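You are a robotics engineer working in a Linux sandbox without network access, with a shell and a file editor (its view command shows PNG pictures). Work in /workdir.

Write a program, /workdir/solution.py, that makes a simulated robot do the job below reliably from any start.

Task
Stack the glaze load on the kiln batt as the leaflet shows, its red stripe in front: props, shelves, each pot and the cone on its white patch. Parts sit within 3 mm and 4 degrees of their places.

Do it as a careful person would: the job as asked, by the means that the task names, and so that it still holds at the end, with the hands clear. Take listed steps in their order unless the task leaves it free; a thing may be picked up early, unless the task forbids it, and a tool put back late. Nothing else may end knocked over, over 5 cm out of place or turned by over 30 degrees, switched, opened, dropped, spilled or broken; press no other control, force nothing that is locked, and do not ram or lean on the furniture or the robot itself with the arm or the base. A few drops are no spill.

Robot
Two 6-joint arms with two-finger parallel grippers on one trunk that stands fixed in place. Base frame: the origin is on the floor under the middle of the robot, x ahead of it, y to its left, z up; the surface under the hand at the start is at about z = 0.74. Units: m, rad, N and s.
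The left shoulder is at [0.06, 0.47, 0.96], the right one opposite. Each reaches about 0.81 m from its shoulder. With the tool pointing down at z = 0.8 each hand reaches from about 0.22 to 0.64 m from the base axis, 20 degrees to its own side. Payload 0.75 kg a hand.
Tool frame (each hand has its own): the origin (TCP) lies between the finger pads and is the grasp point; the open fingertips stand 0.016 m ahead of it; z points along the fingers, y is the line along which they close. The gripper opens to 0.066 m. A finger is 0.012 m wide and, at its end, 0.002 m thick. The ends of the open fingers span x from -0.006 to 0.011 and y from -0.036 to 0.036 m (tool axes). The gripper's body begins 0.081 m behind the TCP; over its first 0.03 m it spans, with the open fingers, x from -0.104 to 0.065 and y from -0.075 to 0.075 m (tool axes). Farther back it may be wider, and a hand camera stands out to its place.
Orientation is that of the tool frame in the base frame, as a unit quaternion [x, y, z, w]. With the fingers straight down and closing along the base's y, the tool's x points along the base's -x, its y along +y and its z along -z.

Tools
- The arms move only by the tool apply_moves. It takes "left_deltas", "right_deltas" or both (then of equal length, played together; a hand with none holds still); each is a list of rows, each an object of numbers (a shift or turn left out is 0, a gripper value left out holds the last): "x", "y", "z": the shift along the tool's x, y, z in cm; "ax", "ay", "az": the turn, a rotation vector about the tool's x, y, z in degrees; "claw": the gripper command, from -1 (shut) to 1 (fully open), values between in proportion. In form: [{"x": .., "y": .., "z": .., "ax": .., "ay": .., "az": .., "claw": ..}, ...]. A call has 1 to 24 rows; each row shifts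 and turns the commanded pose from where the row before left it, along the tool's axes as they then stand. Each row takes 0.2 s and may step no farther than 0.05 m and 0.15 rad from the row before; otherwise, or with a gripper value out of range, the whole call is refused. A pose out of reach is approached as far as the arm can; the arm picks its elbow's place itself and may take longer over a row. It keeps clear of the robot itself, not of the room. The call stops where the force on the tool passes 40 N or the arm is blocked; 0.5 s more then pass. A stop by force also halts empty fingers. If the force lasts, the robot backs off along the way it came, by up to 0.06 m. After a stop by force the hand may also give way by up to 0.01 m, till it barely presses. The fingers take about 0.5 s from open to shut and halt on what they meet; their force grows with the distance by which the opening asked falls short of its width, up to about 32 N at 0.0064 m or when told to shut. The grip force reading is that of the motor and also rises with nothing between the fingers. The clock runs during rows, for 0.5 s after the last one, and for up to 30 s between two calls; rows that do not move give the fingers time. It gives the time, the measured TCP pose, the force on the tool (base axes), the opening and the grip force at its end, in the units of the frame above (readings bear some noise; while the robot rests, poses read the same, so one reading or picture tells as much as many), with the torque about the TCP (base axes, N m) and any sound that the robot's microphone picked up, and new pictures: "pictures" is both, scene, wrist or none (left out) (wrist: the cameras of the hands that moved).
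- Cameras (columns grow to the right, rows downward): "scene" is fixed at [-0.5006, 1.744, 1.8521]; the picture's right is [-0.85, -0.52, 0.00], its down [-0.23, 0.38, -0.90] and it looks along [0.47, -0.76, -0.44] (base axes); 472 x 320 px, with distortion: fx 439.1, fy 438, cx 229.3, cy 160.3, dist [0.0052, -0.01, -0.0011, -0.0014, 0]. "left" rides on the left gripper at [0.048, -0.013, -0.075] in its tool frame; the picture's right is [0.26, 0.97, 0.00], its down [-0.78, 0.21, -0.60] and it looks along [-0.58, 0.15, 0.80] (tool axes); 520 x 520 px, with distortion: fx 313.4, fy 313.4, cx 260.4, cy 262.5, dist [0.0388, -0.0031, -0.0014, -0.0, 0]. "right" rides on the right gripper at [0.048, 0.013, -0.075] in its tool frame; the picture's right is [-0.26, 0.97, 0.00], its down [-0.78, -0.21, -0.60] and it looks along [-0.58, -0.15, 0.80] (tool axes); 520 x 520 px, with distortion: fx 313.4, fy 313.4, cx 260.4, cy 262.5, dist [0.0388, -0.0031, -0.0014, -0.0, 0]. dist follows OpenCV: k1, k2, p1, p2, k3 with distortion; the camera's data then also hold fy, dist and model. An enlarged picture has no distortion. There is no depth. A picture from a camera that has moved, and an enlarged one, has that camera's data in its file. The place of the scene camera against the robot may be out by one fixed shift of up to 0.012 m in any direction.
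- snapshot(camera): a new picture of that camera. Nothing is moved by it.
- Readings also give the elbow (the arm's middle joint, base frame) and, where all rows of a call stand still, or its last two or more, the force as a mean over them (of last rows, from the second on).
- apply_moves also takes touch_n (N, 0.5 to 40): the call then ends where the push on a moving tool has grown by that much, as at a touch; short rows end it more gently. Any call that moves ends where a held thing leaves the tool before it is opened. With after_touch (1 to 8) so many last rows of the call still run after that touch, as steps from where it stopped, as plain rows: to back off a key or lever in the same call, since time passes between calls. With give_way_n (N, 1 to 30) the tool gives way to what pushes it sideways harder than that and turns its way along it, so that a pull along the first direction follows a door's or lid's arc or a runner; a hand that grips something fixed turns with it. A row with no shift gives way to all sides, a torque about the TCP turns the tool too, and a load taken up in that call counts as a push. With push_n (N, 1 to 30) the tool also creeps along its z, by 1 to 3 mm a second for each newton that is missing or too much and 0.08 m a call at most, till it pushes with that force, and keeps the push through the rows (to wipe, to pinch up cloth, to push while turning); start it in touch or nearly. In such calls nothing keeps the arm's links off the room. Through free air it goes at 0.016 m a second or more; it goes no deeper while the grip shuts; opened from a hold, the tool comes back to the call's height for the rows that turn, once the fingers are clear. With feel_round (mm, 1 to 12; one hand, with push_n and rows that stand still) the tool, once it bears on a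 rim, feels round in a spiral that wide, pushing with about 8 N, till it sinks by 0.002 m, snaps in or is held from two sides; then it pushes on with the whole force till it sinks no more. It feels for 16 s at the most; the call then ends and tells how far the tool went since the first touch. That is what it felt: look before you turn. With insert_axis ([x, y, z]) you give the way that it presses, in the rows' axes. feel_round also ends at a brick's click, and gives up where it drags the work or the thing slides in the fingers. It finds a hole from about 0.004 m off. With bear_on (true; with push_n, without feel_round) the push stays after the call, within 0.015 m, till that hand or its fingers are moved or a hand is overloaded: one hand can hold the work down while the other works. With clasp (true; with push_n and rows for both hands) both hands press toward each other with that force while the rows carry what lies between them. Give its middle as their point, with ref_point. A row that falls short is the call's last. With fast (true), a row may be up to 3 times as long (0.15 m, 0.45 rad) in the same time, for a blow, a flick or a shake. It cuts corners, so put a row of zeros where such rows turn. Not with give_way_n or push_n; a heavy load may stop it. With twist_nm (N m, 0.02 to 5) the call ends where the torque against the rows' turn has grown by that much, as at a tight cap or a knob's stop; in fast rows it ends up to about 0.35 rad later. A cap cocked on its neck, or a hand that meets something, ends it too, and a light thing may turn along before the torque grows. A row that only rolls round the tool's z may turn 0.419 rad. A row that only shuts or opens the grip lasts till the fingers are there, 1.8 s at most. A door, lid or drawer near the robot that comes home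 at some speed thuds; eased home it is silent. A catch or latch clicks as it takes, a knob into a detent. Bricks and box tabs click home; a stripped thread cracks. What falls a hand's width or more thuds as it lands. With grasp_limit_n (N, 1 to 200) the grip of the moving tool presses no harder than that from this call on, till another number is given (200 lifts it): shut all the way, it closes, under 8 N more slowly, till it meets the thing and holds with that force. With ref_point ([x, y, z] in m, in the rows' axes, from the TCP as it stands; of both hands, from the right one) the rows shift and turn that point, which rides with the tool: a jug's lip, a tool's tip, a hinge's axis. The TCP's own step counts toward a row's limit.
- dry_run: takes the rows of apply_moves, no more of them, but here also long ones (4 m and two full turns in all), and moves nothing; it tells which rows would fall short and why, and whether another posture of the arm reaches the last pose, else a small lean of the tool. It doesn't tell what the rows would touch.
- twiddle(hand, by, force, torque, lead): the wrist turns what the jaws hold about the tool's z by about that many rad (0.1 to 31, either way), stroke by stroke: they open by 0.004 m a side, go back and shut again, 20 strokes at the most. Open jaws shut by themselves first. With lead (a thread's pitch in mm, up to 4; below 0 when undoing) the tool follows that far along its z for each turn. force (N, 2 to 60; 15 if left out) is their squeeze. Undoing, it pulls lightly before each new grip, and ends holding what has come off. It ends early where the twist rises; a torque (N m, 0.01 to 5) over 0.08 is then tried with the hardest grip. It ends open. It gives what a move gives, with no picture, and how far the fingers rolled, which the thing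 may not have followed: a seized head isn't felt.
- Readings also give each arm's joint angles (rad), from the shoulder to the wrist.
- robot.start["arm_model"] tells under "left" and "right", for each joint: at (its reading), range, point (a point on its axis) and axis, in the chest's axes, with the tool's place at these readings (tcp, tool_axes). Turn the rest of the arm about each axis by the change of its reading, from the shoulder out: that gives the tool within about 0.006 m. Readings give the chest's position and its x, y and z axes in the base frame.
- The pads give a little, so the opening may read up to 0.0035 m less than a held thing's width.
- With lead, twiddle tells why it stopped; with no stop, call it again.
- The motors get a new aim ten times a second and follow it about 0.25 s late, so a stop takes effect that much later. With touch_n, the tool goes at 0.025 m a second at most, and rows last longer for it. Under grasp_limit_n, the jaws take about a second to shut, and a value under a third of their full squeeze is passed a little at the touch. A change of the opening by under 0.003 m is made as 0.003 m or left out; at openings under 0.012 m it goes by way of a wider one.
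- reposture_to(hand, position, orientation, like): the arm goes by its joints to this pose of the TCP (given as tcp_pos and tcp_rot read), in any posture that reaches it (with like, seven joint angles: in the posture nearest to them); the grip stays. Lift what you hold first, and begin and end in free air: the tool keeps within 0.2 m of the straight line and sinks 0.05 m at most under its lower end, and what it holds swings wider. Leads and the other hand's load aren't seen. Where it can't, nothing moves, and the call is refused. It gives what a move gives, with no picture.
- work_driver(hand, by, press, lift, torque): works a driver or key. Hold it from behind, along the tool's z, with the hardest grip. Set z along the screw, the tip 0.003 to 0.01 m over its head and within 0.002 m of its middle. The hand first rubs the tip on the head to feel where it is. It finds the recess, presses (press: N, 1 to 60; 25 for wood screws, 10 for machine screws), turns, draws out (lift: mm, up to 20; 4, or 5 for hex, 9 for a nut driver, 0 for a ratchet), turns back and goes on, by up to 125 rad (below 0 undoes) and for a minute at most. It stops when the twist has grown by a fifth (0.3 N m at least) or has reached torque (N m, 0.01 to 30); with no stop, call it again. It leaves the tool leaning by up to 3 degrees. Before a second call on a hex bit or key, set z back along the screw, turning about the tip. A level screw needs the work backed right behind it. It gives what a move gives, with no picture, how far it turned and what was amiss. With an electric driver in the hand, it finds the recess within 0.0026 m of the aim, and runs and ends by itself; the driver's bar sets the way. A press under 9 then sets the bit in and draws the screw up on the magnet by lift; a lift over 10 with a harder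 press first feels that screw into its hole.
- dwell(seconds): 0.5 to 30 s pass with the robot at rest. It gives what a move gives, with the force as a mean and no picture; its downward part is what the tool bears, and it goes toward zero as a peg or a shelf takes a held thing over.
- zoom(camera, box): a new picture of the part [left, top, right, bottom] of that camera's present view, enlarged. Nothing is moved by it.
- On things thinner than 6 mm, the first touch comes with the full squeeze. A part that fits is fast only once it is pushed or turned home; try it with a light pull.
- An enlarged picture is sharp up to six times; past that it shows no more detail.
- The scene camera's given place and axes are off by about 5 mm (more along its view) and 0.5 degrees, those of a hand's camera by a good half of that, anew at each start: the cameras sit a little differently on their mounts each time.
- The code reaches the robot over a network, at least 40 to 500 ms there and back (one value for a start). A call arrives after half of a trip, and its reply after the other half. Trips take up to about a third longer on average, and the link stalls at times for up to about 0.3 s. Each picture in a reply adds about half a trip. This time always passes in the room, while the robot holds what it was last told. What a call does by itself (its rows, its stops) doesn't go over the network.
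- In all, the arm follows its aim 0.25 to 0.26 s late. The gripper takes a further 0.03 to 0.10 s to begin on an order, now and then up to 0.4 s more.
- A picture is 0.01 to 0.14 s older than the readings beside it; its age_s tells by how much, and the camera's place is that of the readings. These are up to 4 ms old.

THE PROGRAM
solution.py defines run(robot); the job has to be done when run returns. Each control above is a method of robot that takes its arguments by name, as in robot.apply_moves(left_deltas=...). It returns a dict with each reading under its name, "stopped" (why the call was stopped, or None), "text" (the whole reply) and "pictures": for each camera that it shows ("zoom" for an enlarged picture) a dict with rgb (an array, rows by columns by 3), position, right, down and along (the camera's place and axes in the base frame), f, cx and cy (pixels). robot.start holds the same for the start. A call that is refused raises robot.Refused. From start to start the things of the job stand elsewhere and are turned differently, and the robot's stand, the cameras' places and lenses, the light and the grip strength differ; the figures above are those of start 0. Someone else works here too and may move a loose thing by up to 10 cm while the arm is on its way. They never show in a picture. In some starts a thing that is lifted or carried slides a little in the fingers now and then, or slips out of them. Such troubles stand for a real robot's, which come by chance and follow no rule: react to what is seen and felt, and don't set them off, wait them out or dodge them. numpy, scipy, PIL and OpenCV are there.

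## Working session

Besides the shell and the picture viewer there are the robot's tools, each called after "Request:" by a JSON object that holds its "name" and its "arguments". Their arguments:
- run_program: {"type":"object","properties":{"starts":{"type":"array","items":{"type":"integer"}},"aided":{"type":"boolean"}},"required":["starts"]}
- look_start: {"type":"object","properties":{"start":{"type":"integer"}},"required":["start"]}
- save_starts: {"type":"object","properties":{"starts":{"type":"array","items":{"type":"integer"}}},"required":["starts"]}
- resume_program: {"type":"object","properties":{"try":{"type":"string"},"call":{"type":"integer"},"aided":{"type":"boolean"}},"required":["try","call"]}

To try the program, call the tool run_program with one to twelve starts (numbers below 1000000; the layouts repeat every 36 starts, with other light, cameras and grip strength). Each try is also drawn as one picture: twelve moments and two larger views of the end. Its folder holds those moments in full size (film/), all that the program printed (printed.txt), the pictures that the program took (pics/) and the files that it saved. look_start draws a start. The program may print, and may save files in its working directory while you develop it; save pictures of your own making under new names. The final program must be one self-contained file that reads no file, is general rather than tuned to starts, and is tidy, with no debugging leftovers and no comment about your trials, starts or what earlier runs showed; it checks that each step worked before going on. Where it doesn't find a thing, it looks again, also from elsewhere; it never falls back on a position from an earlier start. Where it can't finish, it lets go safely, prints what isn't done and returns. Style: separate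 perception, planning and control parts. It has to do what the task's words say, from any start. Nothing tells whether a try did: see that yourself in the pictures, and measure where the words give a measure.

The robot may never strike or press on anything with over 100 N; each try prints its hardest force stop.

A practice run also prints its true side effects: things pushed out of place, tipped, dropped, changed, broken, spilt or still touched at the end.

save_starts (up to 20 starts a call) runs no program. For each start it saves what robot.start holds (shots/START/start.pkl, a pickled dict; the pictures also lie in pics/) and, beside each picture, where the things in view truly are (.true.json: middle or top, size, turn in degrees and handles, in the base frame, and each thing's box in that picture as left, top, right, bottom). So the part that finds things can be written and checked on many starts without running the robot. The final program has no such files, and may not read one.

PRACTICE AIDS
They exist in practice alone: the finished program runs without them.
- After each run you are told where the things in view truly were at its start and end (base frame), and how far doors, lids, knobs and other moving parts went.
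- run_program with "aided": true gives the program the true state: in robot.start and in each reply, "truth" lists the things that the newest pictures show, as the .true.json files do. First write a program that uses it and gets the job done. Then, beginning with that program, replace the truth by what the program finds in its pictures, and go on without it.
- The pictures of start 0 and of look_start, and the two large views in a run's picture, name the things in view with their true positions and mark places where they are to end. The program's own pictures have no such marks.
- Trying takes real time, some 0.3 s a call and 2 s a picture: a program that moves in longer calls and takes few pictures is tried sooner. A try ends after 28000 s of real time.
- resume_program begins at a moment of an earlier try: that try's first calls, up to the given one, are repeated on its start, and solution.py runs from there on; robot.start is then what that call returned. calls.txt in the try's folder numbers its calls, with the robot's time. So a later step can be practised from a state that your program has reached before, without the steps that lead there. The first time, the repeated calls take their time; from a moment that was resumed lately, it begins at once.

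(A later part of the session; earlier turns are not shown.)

```bash
cd /workdir; cat src/40_eyes.py src/48_leaflet.py
```

```text
# After so many views that should have shown a thing and didn't, it has to be looked for.
UNSEEN_LIMIT = 3


@dataclass
class Guess:
    """A pose that a thing may have, how sure that is, and how well pictures bear it out."""
    pose: np.ndarray
    spread: np.ndarray
    score: float = 0.0


def upright_guess(placed, shift=8 * MM, spin=20 * DEG):
    return Guess(placed, spread_of(placed, (shift, shift, 0.3 * MM), 0.15 * DEG, spin))


def loose_guess(shape, placed):
    spread = spread_of(placed, (8 * MM, 8 * MM, 3 * MM), 10 * DEG, 15 * DEG, shape.middle)
    return Guess(placed, spread)


def is_upright(placed):
    return tilt_of(placed) < 4 * DEG


def square_grid(radius, step):
    line = np.arange(-round(radius / step), round(radius / step) + 1) * step
    return np.array(box_corners(line, line, [0.0]))


class Eyes:
    """Finds the things in views and keeps the belief up to date."""

    AREA = np.stack(np.meshgrid(np.arange(0.19, 0.80, 3 * MM), np.arange(-0.69, 0.69, 3 * MM), indexing="ij"), -1)
    GOOD = 0.42

    def __init__(self, belief):
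        self.belief = belief
        self.wood = {}

    # ---- following what is known

    def calibrate_fingers(self, view):
        tips = self.belief.tips[view.hand]
        return self.track(view, tips, reaches=(30, 20, 10, 5, 3, 2), good=0.3)

    def shows(self, view, thing, placed):
        """Is the thing, at this pose in the camera's frame, in the picture and near enough to measure?"""
        middle = carry(placed, thing.shape.middle)
        border = -0.5 * thing.shape.radius / max(middle[2], 0.02) * view.focal[0]
        return 0.02 < middle[2] < 0.55 and view.within(view.project(middle), border)

    def measure(self, view, thing, reaches=(8, 5, 3, 2, 2)):
        self.belief.turn_to(view)
        expected = self.belief.seen_from(view, thing)
        return self.belief.fitter(view, thing, expected).fit(
            expected, self.belief.spread_in(view, thing), reaches=reaches)

    def surprises(self, view, thing, fit):
        miss = to_twist(inverse(self.belief.seen_from(view, thing)) @ fit.pose)
        return miss @ np.linalg.solve(self.belief.spread_in(view, thing), miss) > 40

    def track(self, view, thing, reaches=(8, 5, 3, 2, 2), good=GOOD):
        """Measure a thing near its expected pose. A surprising result counts only if it is very clear."""
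        fit = self.measure(view, thing, reaches)
        plain = fit.expected > 50
        if plain and fit.share > 0.6 and not thing.holder and self.surprises(view, thing, fit):
            self.belief.jostle(thing, 3 * MM)
            fit = self.measure(view, thing, reaches)
        if fit.expected < 20 or fit.share < good or self.surprises(view, thing, fit):
            thing.unseen += plain and not 0.3 < fit.share < good
            return None
        self.belief.accept(view, thing, fit)
        thing.unseen = 0
        return fit

    def track_all(self, view, without=()):
        """Follow every known thing that the view shows, the best landmarks first."""
        for thing in self.belief.standing():
            if thing not in without and thing.shape is not BOARD and is_upright(thing.pose) \
                    and self.shows(view, thing, self.belief.seen_from(view, thing)):
                self.track(view, thing, good=0.5)

    def examine(self, thing, views):
        """Measure a thing that should stand level at about its believed pose; False if it isn't there."""
        level = flat_pose(*thing.pose[:3, 3], yaw_of(thing.pose))
        spread = spread_of(level, 3 * MM, 3 * DEG, 6 * DEG, thing.shape.middle)
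        guess = self.weigh(thing, Guess(thing.pose, spread), views + views[:1])
        if guess.score < 0.5:
            return False
        if abs(guess.pose[2, 3] - level[2, 3]) < 2 * MM and tilt_of(guess.pose) < 3 * DEG:
            middle = carry(guess.pose, thing.shape.middle)
            guess = upright_guess(flat_pose(*middle[:2], level[2, 3], yaw_of(guess.pose)), 3 * MM, 6 * DEG)
        self.adopt(thing, guess, views)
        return True

    # ---- where something might be

    def learn_wood(self, views):
        for hand in HANDS:
            near = [view.smooth[:300:6, ::6][view.lit[:300:6, ::6]] for view in views if view.hand == hand]
            if near:
                self.wood[hand] = np.median(tints(np.vstack(near)), axis=0)
        for view in views:
            view.wood = self.wood[view.hand]

    def in_range(self, points):
        """Is a place on the part of the table that the load can be on?"""
        gaps = [np.linalg.norm(points[..., :2] - arm.kinematics.shoulder[:2], axis=-1)
                for arm in self.belief.arms.values()]
        return (np.minimum(*gaps) < 0.78) & (points[..., 0] < 0.78) & (self.belief.beyond_fence(points) < -0.02)

    def spots(self, view, colour, height, radius, hidden=()):
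        """Places at about this height where the view shows a blob of a colour, with their strengths."""
        into_camera = inverse(self.belief.camera(view))
        usable = view.lit.astype(np.uint8)
        for thing in hidden:
            seen = carry(into_camera @ thing.pose, thing.shape.skin)
            if seen[:, 2].min() > 0.02:
                cv2.fillConvexPoly(usable, cv2.convexHull(view.project(seen).astype(np.int32)), 0)
        ground = np.dstack([self.AREA, np.full(self.AREA.shape[:2], height)])
        seen = carry(into_camera, ground)
        pixels = view.project(seen).astype(np.float32)
        layers = np.dstack([view.likeness(colour), usable]).astype(np.float32)
        value, valid = cv2.split(cv2.remap(layers, pixels, None, cv2.INTER_NEAREST))
        valid *= (seen[..., 2] > 0.03) & (seen[..., 2] < 0.6)

        def mean(width):
            sigma = width / (3 * MM)
            return cv2.GaussianBlur(value * valid, (0, 0), sigma) / (cv2.GaussianBlur(valid, (0, 0), sigma) + 0.1)

        strength = (mean(0.6 * radius) - mean(1.3 * radius)) * valid
        peaks = (strength == cv2.dilate(strength, np.ones((9, 9)))) & (strength > 0.05)
        peaks[peaks] = self.in_range(ground[peaks])
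        return sorted(zip(strength[peaks], ground[peaks]), key=lambda spot: -spot[0])[:14]

    def seeds(self, thing, views):
        """The likeliest places of a round thing, each with the view that shows it best."""
        hidden = [other for other in self.belief.standing() if other is not thing and other.shape is not BOARD
                  and not (thing.glaze and other.shape in FLATS)]
        height = TABLE_Z + 0.01 + thing.shape.height / 2
        found = []
        for view in views:
            eye = self.belief.camera(view)[:3, 3]
            found += [(strength / max(np.linalg.norm(point - eye), 0.25) ** 2, point, view)
                      for strength, point in self.spots(view, thing.glaze, height, thing.shape.radius, hidden)]
        seeds = []
        for _, point, view in sorted(found, key=lambda spot: -spot[0]):
            if all(np.linalg.norm(point - other) > 0.025 for other, _ in seeds):
                seeds.append((point, view))

        def promise(seed):
            guesses = self.postures(thing, *seed, tilts=RESTING_TILTS[thing.shape][:1], headings=14, spins=1)
            return max(self.slide(thing, guess, seed[1], 0.016).score for guess in guesses)

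        return sorted(seeds[:5 if thing.glaze else 40], key=promise, reverse=True)

    def patch_pairs(self, view, gap, height):
        """Middles and directions of pairs of white patches that lie this far apart, at about this height."""
        points = [point for strength, point in self.spots(view, "white", height, 0.019) if strength > 0.14]
        return [((first + second) / 2, np.arctan2(*(second - first)[1::-1]))
                for first, second in itertools.combinations(points, 2)
                if abs(np.linalg.norm(second - first) / gap - 1) < 0.2]

    def postures(self, thing, point, view, tilts=None, headings=16, spins=None, ceiling=np.inf):
        """The ways in which a round thing may stand, lean or lie with its middle on the ray through a point."""
        shape, eye = thing.shape, self.belief.camera(view)[:3, 3]
        spins = spins or (4 if shape is CONE else 1)

        def on_ray(rotation, height, share=0.5):
            middle = eye + (point - eye) * (height - eye[2]) / (point[2] - eye[2])
            return pose(middle - rotation @ (UP * shape.height * share), rotation)

        def angles(count):
            return np.arange(count) * 2 * np.pi / count

        brightest = 0.7 if shape is PROP else 0.5
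        around = point + np.vstack([np.zeros(3), spokes(8) * (shape.radius + 0.012)])
        guesses = [upright_guess(on_ray(turn("z", spin), level + shape.height * brightest, brightest))
                   for level in set(self.belief.floor(around, ceiling)) for spin in angles(4 * spins - 3)]
        for tilt in tilts or (27, *RESTING_TILTS[shape]):
            for heading in angles({27: headings // 2, 180: 1}.get(tilt, headings)):
                rotation = turn("z", heading) @ turn("y", tilt * DEG)
                height = carry(self.belief.rested(thing, on_ray(rotation, point[2]), ceiling), shape.middle)[2]
                guesses += [loose_guess(shape, on_ray(rotation @ turn("z", spin), height)) for spin in angles(spins)]
        return guesses

    # ---- which guess is right

    def slide(self, thing, guess, view, radius):
        """Slide a guess over the ground to where the view's edges agree with it best."""
        into_camera = inverse(self.belief.camera(view))
        placed = into_camera @ guess.pose
        shifts = square_grid(radius, max(placed[2, 3] * 2.5 / view.focal[0], radius / 16))
        scores = self.belief.fitter(view, thing, placed).scan(placed, shifts @ into_camera[:3, :3].T)
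        return Guess(shifted(guess.pose, shifts[scores.argmax()]), guess.spread, scores.max())

    def weigh(self, thing, guess, views, reaches=(8, 5, 3, 2, 2)):
        """Fit a guess in some views, one after the other, without touching the belief."""
        placed, spread, matched, expected = guess.pose, guess.spread, 0.0, 12.0
        for view in views:
            camera = self.belief.camera(view)
            seen = inverse(camera) @ placed
            unsure = self.belief.camera_spread(view, seen)
            fit = self.belief.fitter(view, thing, seen).fit(seen, spread + unsure, reaches=reaches)
            matched, expected = matched + fit.matched, expected + fit.expected
            gain = spread @ np.linalg.solve(np.eye(6) + fit.information @ (spread + unsure), fit.information)
            step = spread @ np.linalg.solve(spread + unsure, to_twist(inverse(seen) @ fit.pose))
            placed, spread = placed @ from_twist(step), spread - gain @ spread + 0.02 * guess.spread
        return Guess(placed, guess.spread, matched / expected)

    def clearest(self, thing, placed, views, count):
        """The views that show most of a thing at this pose, and largest."""
        def clearness(view):
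            seen = inverse(self.belief.camera(view)) @ placed
            if not self.shows(view, thing, seen):
                return 0
            return len(self.belief.fitter(view, thing, seen).expected_edges(seen)[0]) / np.linalg.norm(seen[:3, 3])

        ranked = sorted(((clearness(view), view) for view in views), key=lambda pair: -pair[0])
        return [view for value, view in ranked[:count] if value > 0.3 * ranked[0][0] and value > 0]

    def plausible(self, thing, guess):
        """Does the thing rest on something, and stay out of the others?"""
        middle = carry(guess.pose, thing.shape.middle)
        if not self.in_range(middle):
            return False
        for other in self.belief.standing():
            if other is not thing and other.shape not in FLATS and thing.shape not in FLATS:
                if other.shape.distance(carry(inverse(other.pose), middle)) < 0.3 * thing.shape.radius:
                    return False
        if not is_upright(guess.pose):
            return abs(self.belief.rested(thing, guess.pose, middle[2])[2, 3] - guess.pose[2, 3]) < 9 * MM
        levels = self.belief.floor(middle + square_grid(5 * MM, 5 * MM), guess.pose[2, 3] + 0.02, thing)
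        return np.abs(levels - guess.pose[2, 3]).min() < 3 * MM

    def best_of(self, thing, guesses, views, radius):
        """The guess that the views bear out best; standing upright wins a close call."""
        slid = sorted((self.slide(thing, guess, views[0], radius) for guess in guesses), key=lambda g: -g.score)
        finalists = [g for g in slid if is_upright(g.pose)][:3] + [g for g in slid if not is_upright(g.pose)][:4]
        best = Guess(None, None)
        for guess in finalists:
            upright = is_upright(guess.pose)
            guess = self.weigh(thing, guess, views)
            if not upright:
                guess = self.weigh(thing, loose_guess(thing.shape, guess.pose), views, (4, 3, 2))
                guess.score -= 0.04 if tilt_of(guess.pose) > 8 * DEG else 0.15
            if guess.score > best.score and self.plausible(thing, guess):
                best = guess
        return best

    def adopt(self, thing, guess, views):
        self.belief.put(thing, guess.pose, guess.spread)
        for view in views:
            self.track(view, thing, good=0.35)

    # ---- finding things

    def recognise(self, thing, point, view, views):
        guesses = self.postures(thing, point, view)
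        chosen = self.clearest(thing, guesses[0].pose, views, 3)
        return self.best_of(thing, guesses, chosen, 0.02) if chosen else Guess(None, None)

    def find_round(self, things, views, hint=None):
        """Look for things of one kind. Returns the places that are worth a closer look if some aren't found."""
        missing, doubtful = list(things), []
        seeds = self.seeds(missing[0], views)[:2 + 3 * len(things)]
        for point, view in seeds if hint is None else [(hint, views[0]), *seeds]:
            guess = self.recognise(missing[0], point, view, views)
            if guess.score > 0.52:
                thing = missing.pop(0)
                self.adopt(thing, guess, self.clearest(thing, guess.pose, views, 4))
                if not missing:
                    return []
            else:
                doubtful.append((guess.score, point))
        return [point for _, point in sorted(doubtful, key=lambda pair: -pair[0])]

    def find_flat(self, thing, views, foot=TABLE_Z + 0.008, tilt=2 * DEG):
        """Look for the batt or a shelf by its two white patches; gives the best guess and its view."""
        gap, yaws = (2 * ROW, (0, np.pi)) if thing.shape is BATT else (2 * PATCH_SIDE, (np.pi / 2,))
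        taken = [carry(other.pose, UP * FLATS[other.shape]) for other in self.belief.standing()
                 if other is not thing and other.shape in (BATT, SHELF)]
        best, best_view = Guess(None, None, 0.5), None
        for view in views:
            for (middle, direction), yaw in itertools.product(
                    self.patch_pairs(view, gap * MM, foot + FLATS[thing.shape]), yaws):
                placed = flat_pose(*middle[:2], foot, direction + yaw)
                guess = Guess(placed, spread_of(placed, (0.01, 0.01, 0.006 + 0.03 * tilt), tilt, 8 * DEG))
                guess = self.weigh(thing, guess, [view], (14, 10, 7, 5, 3, 2, 2))
                if guess.score > best.score and all(np.linalg.norm(guess.pose[:3, 3] - top) > 0.04 for top in taken):
                    best, best_view = guess, view
        return best, best_view

    def find_shelf(self, shelf, views):
        """Look for a shelf lying flat, and then for one that rests on other things."""
        for foot, tilt in ((0.010, 2), (0.020, 9), (0.045, 9), (0.070, 9)):
            guess, view = self.find_flat(shelf, views, TABLE_Z + foot, tilt * DEG)
            if guess.score > 0.6 or view and tilt < 5:
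                break
        else:
            return
        chosen = [view] + self.clearest(shelf, guess.pose, views, 3)
        guess = self.weigh(shelf, loose_guess(SHELF, guess.pose), chosen, (5, 3, 2))
        level = self.belief.floor(guess.pose[None, :3, 3], guess.pose[2, 3] + 0.008)[0]
        if tilt_of(guess.pose) < 3 * DEG and abs(guess.pose[2, 3] - level) < 5 * MM:
            placed = flat_pose(*guess.pose[:2, 3], level, yaw_of(guess.pose))
            guess = Guess(placed, spread_of(placed, (8 * MM, 8 * MM, 0.7 * MM), 0.7 * DEG, 5 * DEG))
        self.adopt(shelf, guess, chosen)

    def sight_batt(self, batt, view):
        """Measure the batt even where it is far from its expected pose; this is what calibrates the arms."""
        if batt.pose is not None and self.track(view, batt, good=0.7):
            return True
        guess, _ = self.find_flat(batt, [view])
        if guess.score < 0.6:
            return False
        if batt.pose is None:
            placed = flat_pose(*guess.pose[:2, 3], TABLE_Z + FLATS[BOARD], yaw_of(guess.pose))
            self.belief.put(batt, placed, upright_guess(placed, 0.03).spread)
        self.belief.turn_to(view)
        expected = self.belief.seen_from(view, batt)
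        fit = self.belief.fitter(view, batt, expected).fit(
            expected, self.belief.spread_in(view, batt), inverse(self.belief.camera(view)) @ guess.pose)
        if fit.share > 0.6:
            self.belief.accept(view, batt, fit)
        return fit.share > 0.6

    def find_board(self, board, views):
        """Sweep the ware board's outline over the table, first front to back, then sideways."""
        placed = flat_pose(0.575, 0.05, TABLE_Z)
        for axis, span, yaws in ((0, 0.14, np.arange(-8, 8.1, 1.0)), (1, 0.3, [0.0]), (0, 0.01, np.arange(-1, 1.1, 0.5))):
            shifts = np.outer(np.arange(-span, span, 2 * MM), np.eye(3)[axis])
            trials = [placed @ flat_pose(0, 0, 0, yaw * DEG) for yaw in yaws]
            scores = np.zeros((len(trials), len(shifts)))
            for view in views:
                into_camera = inverse(self.belief.camera(view))
                for row, trial in enumerate(trials):
                    fitter = EdgeFitter(view, BOARD, None, [])
                    scores[row] += fitter.scan(into_camera @ trial, shifts @ into_camera[:3, :3].T, False)
            row, column = np.unravel_index(scores.argmax(), scores.shape)
            placed = shifted(trials[row], shifts[column])
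        self.adopt(board, upright_guess(placed, 3 * MM, 1 * DEG), [])
        return scores.max()


# ======================================================================================
# Planning
# ======================================================================================

@dataclass(eq=False)
class Place:
    """A place in the stack: the things that may fill it, its spot on the batt in mm, the places below it,
    and the share of the allowed miss that is good enough for it."""
    stock: list
    spot: tuple
    below: list = ()
    bar: float = 0.5
    thing: Thing = None
    tries: int = 0

    @property
    def shape(self):
        return self.stock[0].shape

    def covers(self, other):
        return any(place is other or place.covers(other) for place in self.below)


class Leaflet:
    """The load and its places, in the order of the leaflet's steps. The batt's x points away from its stripe."""

    WORST = 0.85

    def __init__(self):
        self.board, self.batt = Thing("ware board", BOARD), Thing("batt", BATT)
        props = [Thing("prop", PROP) for _ in range(4)]
        shelves = [Thing("half shelf", SHELF) for _ in range(2)]
        deck = BATT_TOP + PROP_TOP + SHELF_TOP
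        ground = [Place(props, (x, y, BATT_TOP), bar=0.6) for x, y in PEG_SPOTS] + [
            Place([Thing("green cup", CUP, "green")], (-ROW, 0, BATT_TOP)),
            Place([Thing("pink cup", CUP, "pink")], (ROW, 0, BATT_TOP))]
        back, front = (Place(shelves, (x, 0, BATT_TOP + PROP_TOP), ground, 0.7) for x in (ROW, -ROW))
        ink_pot = Place([Thing("ink pot", INK_POT, "purple")], (-ROW, PATCH_SIDE, deck), [front], 0.42)
        upper = [Place([Thing("blue vase", VASE, "blue")], (ROW, PATCH_SIDE, deck), [back]),
                 Place([Thing("yellow vase", VASE, "yellow")], (ROW, -PATCH_SIDE, deck), [back]),
                 ink_pot,
                 Place([Thing("cone", CONE, "orange")], (-ROW, -PATCH_SIDE, deck), [front]),
                 Place([Thing("lid", LID, "purple")], (-ROW, PATCH_SIDE, deck + LID_SEAT), [ink_pot], 0.75)]
        self.places = [*ground, back, front, *upper]
        self.kinds = [shelves, *(place.stock for place in ground[4:] + upper), props]
        self.things = [self.board, self.batt, *itertools.chain(*self.kinds)]

    def bearers(self, place):
        """The things that a place rests on, other than the batt."""
        return [lower.thing for lower in place.below if lower.spot[0] == place.spot[0] and lower.shape is not CUP]

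    def marks(self, place):
        """The pose of a place as the batt marks it, and as the things that bear it do."""
        drawn = self.batt.pose @ pose(np.array(place.spot) * MM)
        bearers = [thing.pose for thing in self.bearers(place) if thing]
        if not bearers:
            return drawn, drawn
        if place.shape is SHELF:
            tops = [carry(prop, UP * PROP_TOP * MM) for prop in bearers]
            if len(tops) < 2:
                return drawn, drawn
            across = np.arctan2(*(tops[0] - tops[1])[1::-1]) - np.pi / 2
            return drawn, flat_pose(*np.mean(tops, axis=0)[:2], drawn[2, 3], across)
        side = np.sign(bearers[0][:3, 1] @ drawn[:3, 1])
        spot = (0, 0, LID_SEAT) if place.shape is LID else (0, side * place.spot[1], SHELF_TOP)
        return drawn, pose(carry(bearers[0], np.array(spot) * MM), drawn[:3, :3])

    def goal(self, place):
        """The pose to aim at. Pegs and mouths have to be met; a pot goes midway between its two marks."""
        return blend(*self.marks(place), 1.0 if place.shape in (SHELF, LID) else 0.5)

    def misfit(self, place, thing):
        """How far a thing is from either mark of a place, as a share of the 3 mm and 4 degrees that are allowed."""
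        shares = []
        for mark in self.marks(place):
            miss = inverse(mark) @ thing.pose
            spin = {CONE: wrap(yaw_of(miss)), SHELF: wrap(yaw_of(miss), np.pi)}.get(thing.shape, 0.0)
            shares += [np.linalg.norm(miss[:3, 3]) / (3 * MM), np.hypot(tilt_of(miss), spin) / (4 * DEG)]
        return max(shares)

    def sits(self, place, thing):
        """Is a thing well within what is allowed? The bar is eased a little with each try."""
        return self.misfit(place, thing) < min(place.bar + 0.05 * max(place.tries - 1, 0), self.WORST)

    def place_of(self, thing):
        return next((place for place in self.places if place.thing is thing), None)

    def vacate(self, thing):
        for place in self.places:
            place.thing = None if place.thing is thing else place.thing

    def shaded(self, thing):
        """Is a thing under the shelves, where it may not show?"""
        place = self.place_of(thing)
        return bool(place) and any(upper.thing and upper.shape is SHELF and upper.covers(place) for upper in self.places)

    def loose(self):
        """The things of the load that aren't in the stack."""
        return [thing for thing in self.things[2:] if not self.place_of(thing)]

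    def candidate(self, place):
        """The loose thing that is handiest for a place: a near one, and one that stands if there is any."""
        def bother(thing):
            if thing.pose is None:
                return np.inf
            distance = np.linalg.norm((thing.pose - self.goal(place))[:3, 3])
            return distance + (distance > 0.03) * (0.5 * (tilt_of(thing.pose) > 45 * DEG) + 0.05 * len(thing.mishaps))

        return min((thing for thing in self.loose() if thing in place.stock), key=bother)

    def neighbours(self, thing):
        """The things that may hinder the hand at a thing: loose ones, then the stack from its top down."""
        def gap(other):
            return Planner.gap(carry(other.pose, other.shape.skin), thing.shape, thing.pose, 0.1)

        loose = sorted((other for other in self.loose() if other.pose is not None and gap(other) < 0.08), key=gap)
        near = [place for place in self.places if place.thing and gap(place.thing) < 0.05]
        stacked = [place.thing for place in self.places[::-1]
                   if place.thing and (place in near or any(map(place.covers, near)))]
        return [other for other in loose + stacked if other is not thing]

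    def intruder(self, place, thing):
        """A loose thing, other than the one that is to go to a place, which is near that or on the batt; or None."""
        for other in self.loose():
            if other is not thing and other.pose is not None:
                skin = carry(other.pose, other.shape.skin)
                on_batt = (np.abs(carry(inverse(self.batt.pose), skin.mean(0))) < BATT.bounds[1])[:2].all()
                awaited = any(other in free.stock and self.misfit(free, other) < 2
                              for free in self.places if not free.thing)
                if on_batt and not awaited or Planner.gap(skin, place.shape, self.goal(place)) < 8 * MM:
                    return other
        return None
```

```bash
cd /workdir; cat src/50_plan.py src/55_haul.py
```

```text
@dataclass(frozen=True)
class Grip:
    """How the fingers take a shape, in mm: its width, the height that they close on, how far their
    tips reach past that point and the height that the tips stay above; and their force in N."""
    width: float
    height: float
    depth: float
    lowest: float
    force: float

    @property
    def openings(self):
        """Openings that leave the thing free, the tightest first."""
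        return [min(WIDEST, (self.width + room) * MM) for room in (7, 10, 13, 16)]


# A shape is stacked with its first grip; the others are for when it lies where that one doesn't fit.
GRIPS = {PROP: [Grip(28, 53, 9, 30, 25), Grip(23, 36, 6, 15, 25), Grip(23, 20, 6, 5, 25)],
         CUP: [Grip(51.5, 35, 9, 15, 20), Grip(50.5, 24, 4, 8, 20)],
         VASE: [Grip(43, 28, 9, 10, 20), Grip(20, 59, 6, 45, 20)],
         INK_POT: [Grip(46, 20, 9, 6, 20)],
         LID: [Grip(15, 20.5, 6, 14, 20), Grip(43, 8, 5, 1.5, 20)],
         CONE: [Grip(28, 5, 3.5, 1.5, 15), Grip(13, 19, 5, 11, 15)],
         SHELF: [Grip(56, 5, 3.5, 1.5, 40)]}
PEG_GRIP = Grip(12, 17, 2.5, 14.5, 40)
# How far above its place a shape is lined up: over its pegs or its pot's mouth, or just clear of its patch.
HOVERS = {PROP: 11.5 * MM, SHELF: 11.5 * MM, LID: 6.5 * MM, CUP: 1.3 * MM, VASE: 1.3 * MM, INK_POT: 1.3 * MM,
          CONE: 1.3 * MM}
# From how far a tilt a shape that is let go surely drops onto its foot.
ROCKS = {PROP: 9 * DEG, CUP: 22 * DEG, VASE: 10 * DEG, INK_POT: 28 * DEG, LID: 50 * DEG, CONE: 30 * DEG, SHELF: 0.0}
PAD = np.array([3.4, 0, 16]) * MM
TIP_CORNERS = np.array([(-1.5, 0, 16), (8.4, 0, 16)]) * MM
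WIDEST = 66 * MM
LEANS = np.array([0, 7, 14, -7, 21, -14, 28, -21, 35, -28, 42, -35, 49, -42, 56, 65, 77, -77, 90, -90,
                  103, -103, 135, -135]) * DEG
HEADINGS = np.arange(24) * 15 * DEG
STAND_EDGE = np.array([(STAND_FRONT, y, STAND_TOP) for y in np.arange(-0.6, 0.6, 0.01)])


@dataclass
class Grasp:
    """A grip, and the tool's pose in the frame of the thing."""
    grip: Grip
    tool: np.ndarray


def grasp_of(grip, heading, lean, at=(0, 0)):
    rotation = tool_rotation(heading, lean)
    tool = pose((*at, grip.height * MM) - rotation @ (PAD - UP * grip.depth * MM), rotation)
    return Grasp(grip, shifted(tool, UP * max(0, grip.lowest * MM - carry(tool, TIP_CORNERS)[:, 2].min())))


def backed(tool, distance):
    return shifted(tool, -distance * tool[:3, 2])


def lean_of(tool):
    """The angle between the fingers and straight down."""
    return np.pi - tilt_of(tool)


def lean_cost(lean):
    return (lean / (25 * DEG)) ** 2


def spins_of(shape, exact):
    """The turns about its own axis that a thing may be set down in."""
    if shape is SHELF:
        return [0, np.pi]
    return [0] if shape is CONE and exact else HEADINGS


@dataclass
class Transfer:
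    """A hand, its grasp, and where the thing is to go."""
    hand: str = None
    grasp: Grasp = None
    goal: np.ndarray = None
    cost: float = np.inf


class Planner:
    """Chooses grasps, viewpoints, spare places and paths from what is believed."""

    CRUISE_GAP = 18 * MM

    def __init__(self, belief):
        self.belief = belief

    # ---- what the arm can reach

    def posture(self, hand, tool):
        arm = self.belief.arms[hand]
        if arm.kinematics.margin(arm.kinematics.solve(tool)) < -0.3:
            return None
        angles = arm.motor_angles(tool)
        return angles if arm.kinematics.margin(angles) >= 0 else None

    def bearing(self, hand, point):
        """Direction and distance of a point from the shoulder, seen from above."""
        x, y = point[:2] - self.belief.arms[hand].kinematics.shoulder[:2]
        return np.arctan2(y, x), np.hypot(x, y)

    def nearest_hand(self, point):
        return min(HANDS, key=lambda hand: self.bearing(hand, point)[1])

    def drawn_in(self, hand, tool):
        """The posture for a pose, moved toward the middle of the arm's range if it is outside; or None."""
        bearing, distance = self.bearing(hand, tool[:3, 3] - 0.2 * tool[:3, 2])
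        inward = turn("z", bearing)[:, 0] * np.sign(0.38 - distance)
        postures = (self.posture(hand, shifted(tool, inward * step)) for step in np.arange(0, 0.08, 4 * MM))
        return next((angles for angles in postures if angles is not None), None)

    # ---- what it would touch

    def obstacles(self, without=()):
        return np.vstack([STAND_EDGE] + [carry(thing.pose, thing.shape.skin)
                                         for thing in self.belief.standing() if thing not in without])

    @staticmethod
    def gap(obstacles, shape, placed, within=0.03):
        """The distance of a shape from the obstacles' points, up to a limit."""
        local = carry(inverse(placed), obstacles)
        low, high = shape.bounds
        local = local[((local > low - within) & (local < high + within)).all(1)]
        return shape.distance(local).min(initial=within)

    def headroom(self, shape, placed):
        """How far the corners of a shape stay above the table, the flat things and the surroundings."""
        corners = carry(placed, shape.corners)
        return (corners[:, 2] - np.maximum(self.belief.floor(corners), self.belief.surroundings(corners))).min()

    def hand_gap(self, obstacles, tool, opening):
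        """The hand's distance from all that it would pass on its way down to this pose."""
        blades = fingers(round(opening / MM))
        higher = obstacles[obstacles[:, 2] > carry(tool, blades.corners)[:, 2].min()]
        return min(self.gap(higher, blades, tool), self.gap(higher, HAND_BODY, tool),
                   self.headroom(HAND_BODY, tool) - 5 * MM)

    def effort(self, hand, tool, opening, obstacles):
        """How awkward it is to work at this pose: to come, to go, and to lift."""
        if tool[2, 2] > -0.3:
            return np.inf
        margin = np.inf
        for place in (tool, backed(tool, 0.07), shifted(tool, UP * 0.025)):
            angles = self.posture(hand, place)
            if angles is None:
                return np.inf
            margin = min(margin, self.belief.arms[hand].kinematics.margin(angles))
        ways = (0, 0.025) if lean_of(tool) < 20 * DEG else (0, 0.025, 0.06, 0.1)
        gap = min(self.hand_gap(obstacles, place, opening)
                  for place in (shifted(tool, UP * 0.025), *(backed(tool, way) for way in ways)))
        if margin < 0.02 or gap < 2 * MM:
            return np.inf
        strain = (max(0, 0.2 - margin) / 0.15) ** 2 + 0.1 * (angles[3] ** 2 + angles[5] ** 2)
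        return strain + lean_cost(lean_of(tool)) + (tool[2, 1] / 0.2) ** 2 + (max(0, 16 - gap / MM) / 6) ** 2

    def opening_at(self, thing, grip, tool):
        """The opening that keeps the fingers farthest from both the thing and its neighbours."""
        obstacles = self.obstacles([thing])
        return max(grip.openings,
                   key=lambda opening: min((opening - grip.width * MM) / 2, self.hand_gap(obstacles, tool, opening)))

    def opening_over(self, thing, grip, tool):
        """The widest opening, and so the best view, that keeps clear of a thing's neighbours."""
        obstacles = self.obstacles([thing])
        return next((opening for opening in np.linspace(WIDEST, grip.openings[0], 5)
                     if self.hand_gap(obstacles, tool, opening) > 6 * MM), grip.openings[0])

    def top_near(self, point):
        """The height of the highest thing round a point."""
        obstacles = self.obstacles()[len(STAND_EDGE):]
        return obstacles[np.linalg.norm(obstacles[:, :2] - point[:2], axis=1) < 0.045, 2].max(initial=TABLE_Z)

    # ---- grasping and placing

    def grasps(self, thing, grip, lean):
        """Grasps whose fingers close about level and stay above what the thing rests on."""
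        def fits(grasp):
            tool = thing.pose @ grasp.tool
            return abs(tool[2, 1]) < (0.5 if thing.shape is SHELF else 0.15) \
                or abs(tool[2, 1]) < 0.55 and carry(tool, blades.corners)[:, 2].min() > ground + 1.5 * MM

        blades, ground = fingers(round(grip.openings[-1] / MM)), carry(thing.pose, thing.shape.skin)[:, 2].min()
        if thing.shape is SHELF:
            headings = (np.pi / 2, -np.pi / 2)
        else:
            headings = HEADINGS + np.arctan2(thing.pose[2, 1], thing.pose[2, 0])
        return list(filter(fits, (grasp_of(grip, heading, lean) for heading in headings)))

    def tipped(self, thing, placed, grasp):
        """An upright pose, tilted as far as is safe where that spares the tool a steep lean."""
        tool = placed @ grasp.tool
        tilt = np.clip(lean_of(tool) - 30 * DEG, 0, ROCKS[thing.shape])
        if not tilt or not is_upright(placed):
            return placed
        rotation = Rotation.from_rotvec(unit(np.cross(tool[:3, 2], -UP)) * tilt).as_matrix() @ placed[:3, :3]
        return pose(placed[:3, 3] - UP * (thing.shape.skin @ rotation[2]).min(), rotation)

    def placing(self, hand, thing, grasp, goal, exact, obstacles):
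        """The easiest way to set a thing down at a goal, given the grasp."""
        best = Transfer()
        for spin in spins_of(thing.shape, exact):
            placed = goal @ flat_pose(0, 0, 0, spin)
            if abs((placed @ grasp.tool)[2, 1]) < 0.3:
                placed = placed if exact else self.tipped(thing, placed, grasp)
                cost = self.effort(hand, placed @ grasp.tool, grasp.grip.openings[0], obstacles)
                if cost < best.cost:
                    best = Transfer(hand, grasp, placed, cost)
        return best

    @staticmethod
    def shyness(thing, grasp):
        """The extra cost of a grasp that is like one that has failed."""
        return sum(4 * np.exp(-4 * ((thing.pose @ grasp.tool - tool) ** 2).sum()) for tool in thing.mishaps)

    def pickings(self, hand, thing, grip, lean, obstacles):
        """The grasps of one lean that can be made, each with its cost, the easiest first."""
        picks = [(self.shyness(thing, grasp) + self.effort(hand, thing.pose @ grasp.tool, grip.openings[0], obstacles),
                  grasp) for grasp in self.grasps(thing, grip, lean)]
        return sorted((pick for pick in picks if np.isfinite(pick[0])), key=lambda pick: pick[0])

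    def transfer(self, thing, grip, goals, exact, steepest, obstacles):
        """The easiest single move of a thing. `goals` lists, for each hand, costs and poses to end in."""
        best = Transfer()
        for lean, hand in itertools.product(LEANS[np.abs(LEANS) <= steepest], goals):
            if lean_cost(abs(lean) - tilt_of(thing.pose)) >= best.cost or self.bearing(hand, thing.pose[:3, 3])[1] > 0.8:
                continue
            picks = self.pickings(hand, thing, grip, lean, obstacles)
            for (cost, grasp), (extra, goal) in itertools.product(
                    picks[:1] if len(spins_of(thing.shape, exact)) > 2 else picks, goals[hand]):
                if cost + extra < best.cost:
                    option = self.placing(hand, thing, grasp, goal, exact, obstacles)
                    option.cost += cost + extra
                    best = min(best, option, key=lambda plan: plan.cost)
        return best

    def setting_home(self, thing, goal):
        """A move of a thing straight to its place in the stack."""
        steepest = (15 if thing.shape is SHELF else 30) * DEG
        goals = dict.fromkeys(HANDS, [(0, goal)])
        return self.transfer(thing, GRIPS[thing.shape][0], goals, True, steepest, self.obstacles([thing]))

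    def spare_places(self, hand, thing, near, reserved, count=3):
        """Free, level spots in easy reach and near a point, each with a cost. `reserved` are points to avoid."""
        side = np.sign(self.belief.arms[hand].kinematics.shoulder[1])
        spots = np.array(box_corners(np.arange(0.27, 0.6, 0.02), side * np.arange(0.1, 0.46, 0.02), [0.0]))
        ring = spokes(12) * (thing.shape.radius + 0.015)
        levels = self.belief.floor((spots[:, None] + ring).reshape(-1, 3), without=thing).reshape(len(spots), -1)
        spots[:, 2] = levels.max(1)
        taken = np.vstack([reserved, self.obstacles([thing, *(t for t in self.belief.things if t.shape is BOARD)])])
        room = cKDTree(taken[:, :2]).query(spots[:, :2])[0] - thing.shape.radius
        reach = np.array([self.bearing(hand, spot)[1] for spot in spots])
        costs = ((0.08 - room).clip(0) / 0.03) ** 2 + ((reach - 0.42) / 0.1) ** 2 \
            + np.linalg.norm(spots[:, :2] - near[:2], axis=1) / 0.3
        costs[(np.ptp(levels, axis=1) > 2 * MM) | (room < 0.02)] = np.inf
        return [(costs[row], spots[row]) for row in np.argsort(costs)[:count] if np.isfinite(costs[row])]

    def setting_aside(self, thing, reserved, ignored=()):
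        """A move to a spare place: upright, or else lying so that it can be stood up from there."""
        obstacles, grips = self.obstacles([thing, *ignored]), GRIPS[thing.shape]
        places = {hand: self.spare_places(hand, thing, thing.pose[:3, 3], reserved) for hand in HANDS}
        upright = {hand: [(cost, pose(spot)) for cost, spot in places[hand]] for hand in HANDS}

        def first_plan(mover, goals, steepest):
            plans = (self.transfer(mover, grip, goals, False, steepest * DEG, obstacles) for grip in grips)
            return next((plan for plan in plans if plan.hand), Transfer())

        plan = first_plan(thing, upright, {SHELF: 22, LID: 104}.get(thing.shape, 80))
        if plan.hand or is_upright(thing.pose) or thing.shape in FLATS:
            return plan
        lying = {hand: [] for hand in HANDS}
        for hand, heading in itertools.product(HANDS, HEADINGS[::2]):
            rotation = turn("z", heading) @ turn("y", RESTING_TILTS[thing.shape][0] * DEG)
            for _, spot in places[hand][:1]:
                laid = self.belief.rested(thing, pose(spot - rotation @ thing.shape.middle, rotation))
                onward = first_plan(Thing(thing.name, thing.shape, pose=laid), {hand: upright[hand][:1]}, 104)
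                lying[hand].append((onward.cost, laid))
        return first_plan(thing, lying, 180)

    def drawing(self, shelf):
        """A hand and its tool poses that draw a far shelf nearer, the open fingertips on its top; or None."""
        hand = self.nearest_hand(shelf.pose[:3, 3])
        bearing, distance = self.bearing(hand, shelf.pose[:3, 3])
        across = yaw_of(shelf.pose) + np.pi * (abs(wrap(yaw_of(shelf.pose) - bearing)) > np.pi / 2)
        frame, obstacles = flat_pose(*shelf.pose[:3, 3], across), self.obstacles([shelf])
        higher = obstacles[obstacles[:, 2] > frame[2, 3] + 2 * MM]
        for lean, length, veer in itertools.product(np.arange(14, 45, 3) * DEG, (1.0, 0.6, 0.35), (0, 0.5, -0.5)):
            pull = length * np.clip(distance - 0.52, 0.04, 0.16)
            frames = [frame @ flat_pose(-way, veer * way, 0) for way in np.linspace(0, pull, 5)]
            rotation = tool_rotation(0, lean)
            tools = [place @ pose((-8 * MM, 0, SHELF_TOP * MM) - rotation @ TIP_CORNERS[1], rotation) for place in frames]
            level = np.ptp(self.belief.floor(carry(frames[-1], SHELF.corners), without=shelf)) < 2 * MM
            postures = [self.posture(hand, shifted(tool, UP * rise)) for tool in tools for rise in (-0.015, 0.03)]
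            if level and all(angles is not None for angles in postures) \
                    and all(self.gap(higher, SHELF, place) > 5 * MM for place in frames[1:]) \
                    and all(self.hand_gap(obstacles, tool, WIDEST) > 2 * MM for tool in tools):
                return hand, tools
        return None

    # ---- looking and travelling

    def viewpoint(self, hand, target, distance, swing=0.0, lean=-12 * DEG):
        """A tool pose that shows the target in the open half of the picture, as near to the wish as can be."""
        mount, obstacles = self.belief.arms[hand].mount, self.obstacles()
        sight = carry(mount, (0, 0, 0)) + distance * unit(mount[:3, 2] + 0.9 * UP)
        trials = itertools.product(np.arange(0, 70, 6) * DEG, (0, 0.03, 0.06, 0.1), (1, 0.5, 0))
        for extra, back, share in sorted(trials, key=lambda t: t[0] / 0.3 + t[1] / 0.05 + 2 * (1 - t[2])):
            rotation = tool_rotation(self.bearing(hand, target)[0] + share * swing, lean + extra)
            tool = backed(pose(target - rotation @ sight, rotation), back)
            if self.posture(hand, tool) is not None and self.free(obstacles, tool, WIDEST, None):
                return tool
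        return None

    def free(self, obstacles, tool, opening, load):
        solids = [(fingers(round(opening / MM)), tool), (HAND_BODY, tool)]
        solids += [(load.shape, tool @ load.pose)] if load else []
        return all(min(self.gap(obstacles, *solid), self.headroom(*solid)) >= self.CRUISE_GAP for solid in solids)

    def line(self, hand, start, end, step=0.012):
        """Postures along a straight line between two tool poses, or None."""
        twist = to_twist(inverse(start) @ end)
        count = int(max(np.linalg.norm(twist[:3]) / step, np.linalg.norm(twist[3:]) / 0.06)) + 1
        path = [self.drawn_in(hand, blend(start, end, share)) for share in np.arange(1, count + 1) / count]
        return None if any(angles is None for angles in path) else path

    def route(self, hand, angles, goal, opening, load):
        """Straight up, across at the lowest height that clears everything, and straight down; or None."""
        arm, obstacles = self.belief.arms[hand], self.obstacles()
        start = arm.tool(angles)
        for level in min(start[2, 3], goal[2, 3]) + np.arange(0, 0.3, 0.015):
            above = [shifted(tool, UP * max(0, level - tool[2, 3])) for tool in (start, goal)]
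            ends = [angles if level <= start[2, 3] else self.drawn_in(hand, above[0]), self.drawn_in(hand, above[1])]
            if ends[0] is None or ends[1] is None:
                continue
            count = int(max(np.linalg.norm((above[1] - above[0])[:3, 3]) / 0.03, np.abs(ends[1] - ends[0]).max() / 0.1))
            shares = np.linspace(0, 1, count + 3)[1:]
            across = ends[0] + np.outer((shares + np.sin(shares * np.pi / 2) ** 2) / 2, ends[1] - ends[0])
            if all(self.free(obstacles, arm.tool(posture), opening, load) for posture in across):
                up = self.line(hand, start, above[0], 0.02) if level > start[2, 3] else []
                down = self.line(hand, above[1], goal, 0.02) if level > goal[2, 3] else []
                if up is not None and down is not None:
                    return [*up, *across, *down]
        return None


@dataclass
class Stroke:
    """One pull on a peg of the batt: the peg in the batt's frame, and the batt's x, y and yaw along the way."""
    peg: np.ndarray
    states: np.ndarray


class Haulage:
    """Plans how the batt is drawn from the ware board to where both arms reach it, its stripe to the robot.

    It is too heavy to lift by a peg, and a gripped peg turns in the fingers. So the batt follows each
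    pull like a trailer, and a beam search strings such strokes together.
    """

    SWING = 0.22  # The batt turns by one radian for so much pull across the line from its middle to the peg.
    HALF = BATT.bounds[1][:2]
    PEGS = np.array(PEG_SPOTS) * MM
    PULLS = np.vstack([spokes(16)[:, :2] * length for length in (0.014, 0.03, 0.055, 0.085)])
    MARGIN = 11 * MM
    NEAREST = STAND_FRONT + 0.012  # The batt's front leaves a finger this much room beside the stand.

    def __init__(self, belief, board, batt):
        self.belief, self.board, self.batt = belief, board, batt
        front = carry(board.pose, BOARD.corners[BOARD.corners[:, 0] < 0])
        self.edge = np.interp((-0.11, 0.11), *front[np.argsort(front[:, 1]), 1::-1].T).min()
        self.site = np.array([min(0.305, (self.NEAREST + self.edge) / 2), 0.0, 0.0])

    @property
    def state(self):
        return np.array([*self.batt.pose[:2, 3], yaw_of(self.batt.pose)])

    def depth(self, states):
        """Half the batt's extent along x."""
        return np.abs(np.cos(states[..., 2])) * self.HALF[0] + np.abs(np.sin(states[..., 2])) * self.HALF[1]

    def arrived(self, states, slack=1.0):
        misses = np.abs(np.stack([*np.moveaxis(states - self.site, -1, 0)[:2], wrap(states[..., 2])], -1))
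        room = np.minimum(self.edge - states[..., 0], states[..., 0] - self.NEAREST) - self.depth(states)
        return (misses < slack * np.array([0.016, 0.022, 2.5 * DEG])).all(-1) & (room > 2.5 * MM / slack)

    def resting(self, state):
        """The batt's pose at a state: on the board, on the table, or tilted from one to the other."""
        x, y, yaw = state
        depth = self.depth(state)
        if x > self.edge or x + depth < self.edge:
            return flat_pose(x, y, TABLE_Z + FLATS[BOARD] * (x > self.edge), yaw)
        slope = FLATS[BOARD] / (self.edge - x + depth)
        return pose((x, y, TABLE_Z + slope * depth), turn("y", -slope) @ turn("z", yaw))

    @staticmethod
    def turned(points, yaws):
        c, s = np.cos(yaws), np.sin(yaws)
        return np.stack([c * points[..., 0] - s * points[..., 1], s * points[..., 0] + c * points[..., 1]], -1)

    def pull(self, states, pegs, pulls, steps=4):
        """The states that the batt passes, in a new first axis, and where the pegs start and end."""
        yaws, track = states[:, 2], []
        start = states[:, :2] + self.turned(pegs, yaws)
        for step in range(1, steps + 1):
            yaws = yaws + dot(unit(self.turned(pegs, yaws + np.pi / 2)), pulls) / (steps * self.SWING)
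            track.append(np.column_stack([start + pulls * step / steps - self.turned(pegs, yaws), yaws]))
        return np.array(track), np.array([start, start + pulls])

    def touches(self, track, thing):
        """For each stroke of a track: does the batt come too near to the thing?"""
        points = carry(thing.pose, thing.shape.skin)[:, :2]
        points = points[np.unique((points / 0.012).round(), axis=0, return_index=True)[1]]
        points = points[np.linalg.norm(points[:, None] - track[-1, ::37, :2], axis=2).min(1) < 0.2]
        local = self.turned(points[:, None, None] - track[1::2, :, :2], -track[1::2, :, 2])
        return (np.abs(local) < self.HALF + self.MARGIN).all(-1).any((0, 1))

    def allowed(self, states, track):
        """The batt keeps off the stand, turns while it is on the board, and never climbs back."""
        xs, depths = track[..., 0], self.depth(track)
        was_down = states[:, 0] + self.depth(states) < self.edge
        skew = np.abs(wrap(track[..., 2]))
        return ((xs - depths > np.minimum(STAND_FRONT + 0.008, states[:, 0] - self.depth(states)))
                & ((xs > self.edge + 0.008) | (skew < np.maximum(28 * DEG, np.abs(wrap(states[:, 2])))))
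                & ((states[:, 0] > self.edge) | (xs < states[:, 0] + 0.005) | was_down)
                & (~was_down | (xs + depths < self.edge))).all(0)

    def plan(self, beam=40):
        """Strokes that bring the batt to the site, if there are any, and the things that have to make way."""
        things = [thing for thing in self.belief.standing() if thing.shape not in (BOARD, BATT)]
        trouble = np.array([8.0 if thing.shape is SHELF else 2.5 for thing in things])
        shoulders = np.array([arm.kinematics.shoulder[:2] for arm in self.belief.arms.values()])
        states, costs, hit, stories = self.state[None], np.zeros(1), np.zeros((1, len(things)), bool), [[]]
        best_cost, best = np.inf, ([], [])
        for depth in range(20):
            parent, peg, pull = (index.ravel() for index in np.indices((len(states), 4, len(self.PULLS))))
            track, ends = self.pull(states[parent], self.PEGS[peg], self.PULLS[pull])
            reach = np.linalg.norm(ends[:, None] - shoulders[:, None], axis=3).max(0).min(0)
            cost = costs[parent] + 1 + np.linalg.norm(self.PULLS[pull], axis=1) / 0.2 + ((reach - 0.57).clip(0) / 0.05) ** 2
            cost[(reach > 0.71) | ~self.allowed(states[parent], track)] = np.inf
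            done = self.arrived(track[-1], 0.6)
            way = np.hypot(np.linalg.norm(track[-1, :, :2] - self.site[:2], axis=1) / 0.05, wrap(track[-1, :, 2]) / 0.17)
            ahead = ~done * (1 + way) * 1.15 ** depth
            rows = np.argsort(cost + ahead + hit[parent] @ trouble)[:25 * beam]
            rows = rows[np.isfinite(cost[rows])]
            if not len(rows):
                break
            hits = hit[parent[rows]] | np.array([self.touches(track[:, rows], thing) for thing in things], bool).T
            order = np.argsort(cost[rows] + ahead[rows] + hits @ trouble)
            cells = (track[-1, rows[order]] / (0.012, 0.012, 4 * DEG)).round()
            order = order[np.sort(np.unique(cells, axis=0, return_index=True)[1])[:beam]]
            rows, hit = rows[order], hits[order]
            states, costs = track[-1, rows], cost[rows]
            stories = [stories[parent[row]] + [Stroke(self.PEGS[peg[row]], track[:, row])] for row in rows]
            totals = costs + hit @ trouble
            for index in np.flatnonzero(done[rows]):
                if totals[index] < best_cost:
                    best_cost, best = totals[index], (stories[index], list(itertools.compress(things, hit[index])))
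            if totals.min() + 1 >= best_cost:
                break
        return best

    def swept(self, strokes):
        """Points of the ground that the batt covers on its way and at the site."""
        states = [self.site] + [state for stroke in strokes for state in stroke.states]
        return np.vstack([carry(self.resting(state), BATT.skin[::6]) for state in states])

    def tools(self, stroke, grasp):
        """The tool's poses along a stroke; it stays as upright as it starts."""
        start, point = self.batt.pose @ grasp.tool, carry(grasp.tool, PAD)
        rotations = [turn("z", state[2] - self.state[2]) @ start[:3, :3] for state in stroke.states]
        return [pose(carry(self.resting(state), point) - rotation @ PAD, rotation)
                for state, rotation in zip(stroke.states, rotations)]

    def hold(self, planner, stroke):
        """The hand and the grasp on the peg that suit a stroke."""
        best, obstacles, opening = Transfer(), planner.obstacles([self.batt]), PEG_GRIP.openings[-1]
        for lean, hand, heading in itertools.product(LEANS[np.abs(LEANS) < 45 * DEG], HANDS, HEADINGS):
            if 3 * lean_cost(lean) >= best.cost:
                continue
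            grasp = grasp_of(PEG_GRIP, heading, lean, stroke.peg)
            cost = planner.shyness(self.batt, grasp)
            for tool in [self.batt.pose @ grasp.tool, *self.tools(stroke, grasp)[1::2]]:
                cost += planner.effort(hand, tool, opening, obstacles) if cost < best.cost else 0
            if cost < best.cost:
                best = Transfer(hand, grasp, self.resting(stroke.states[-1]), cost)
        return best
```

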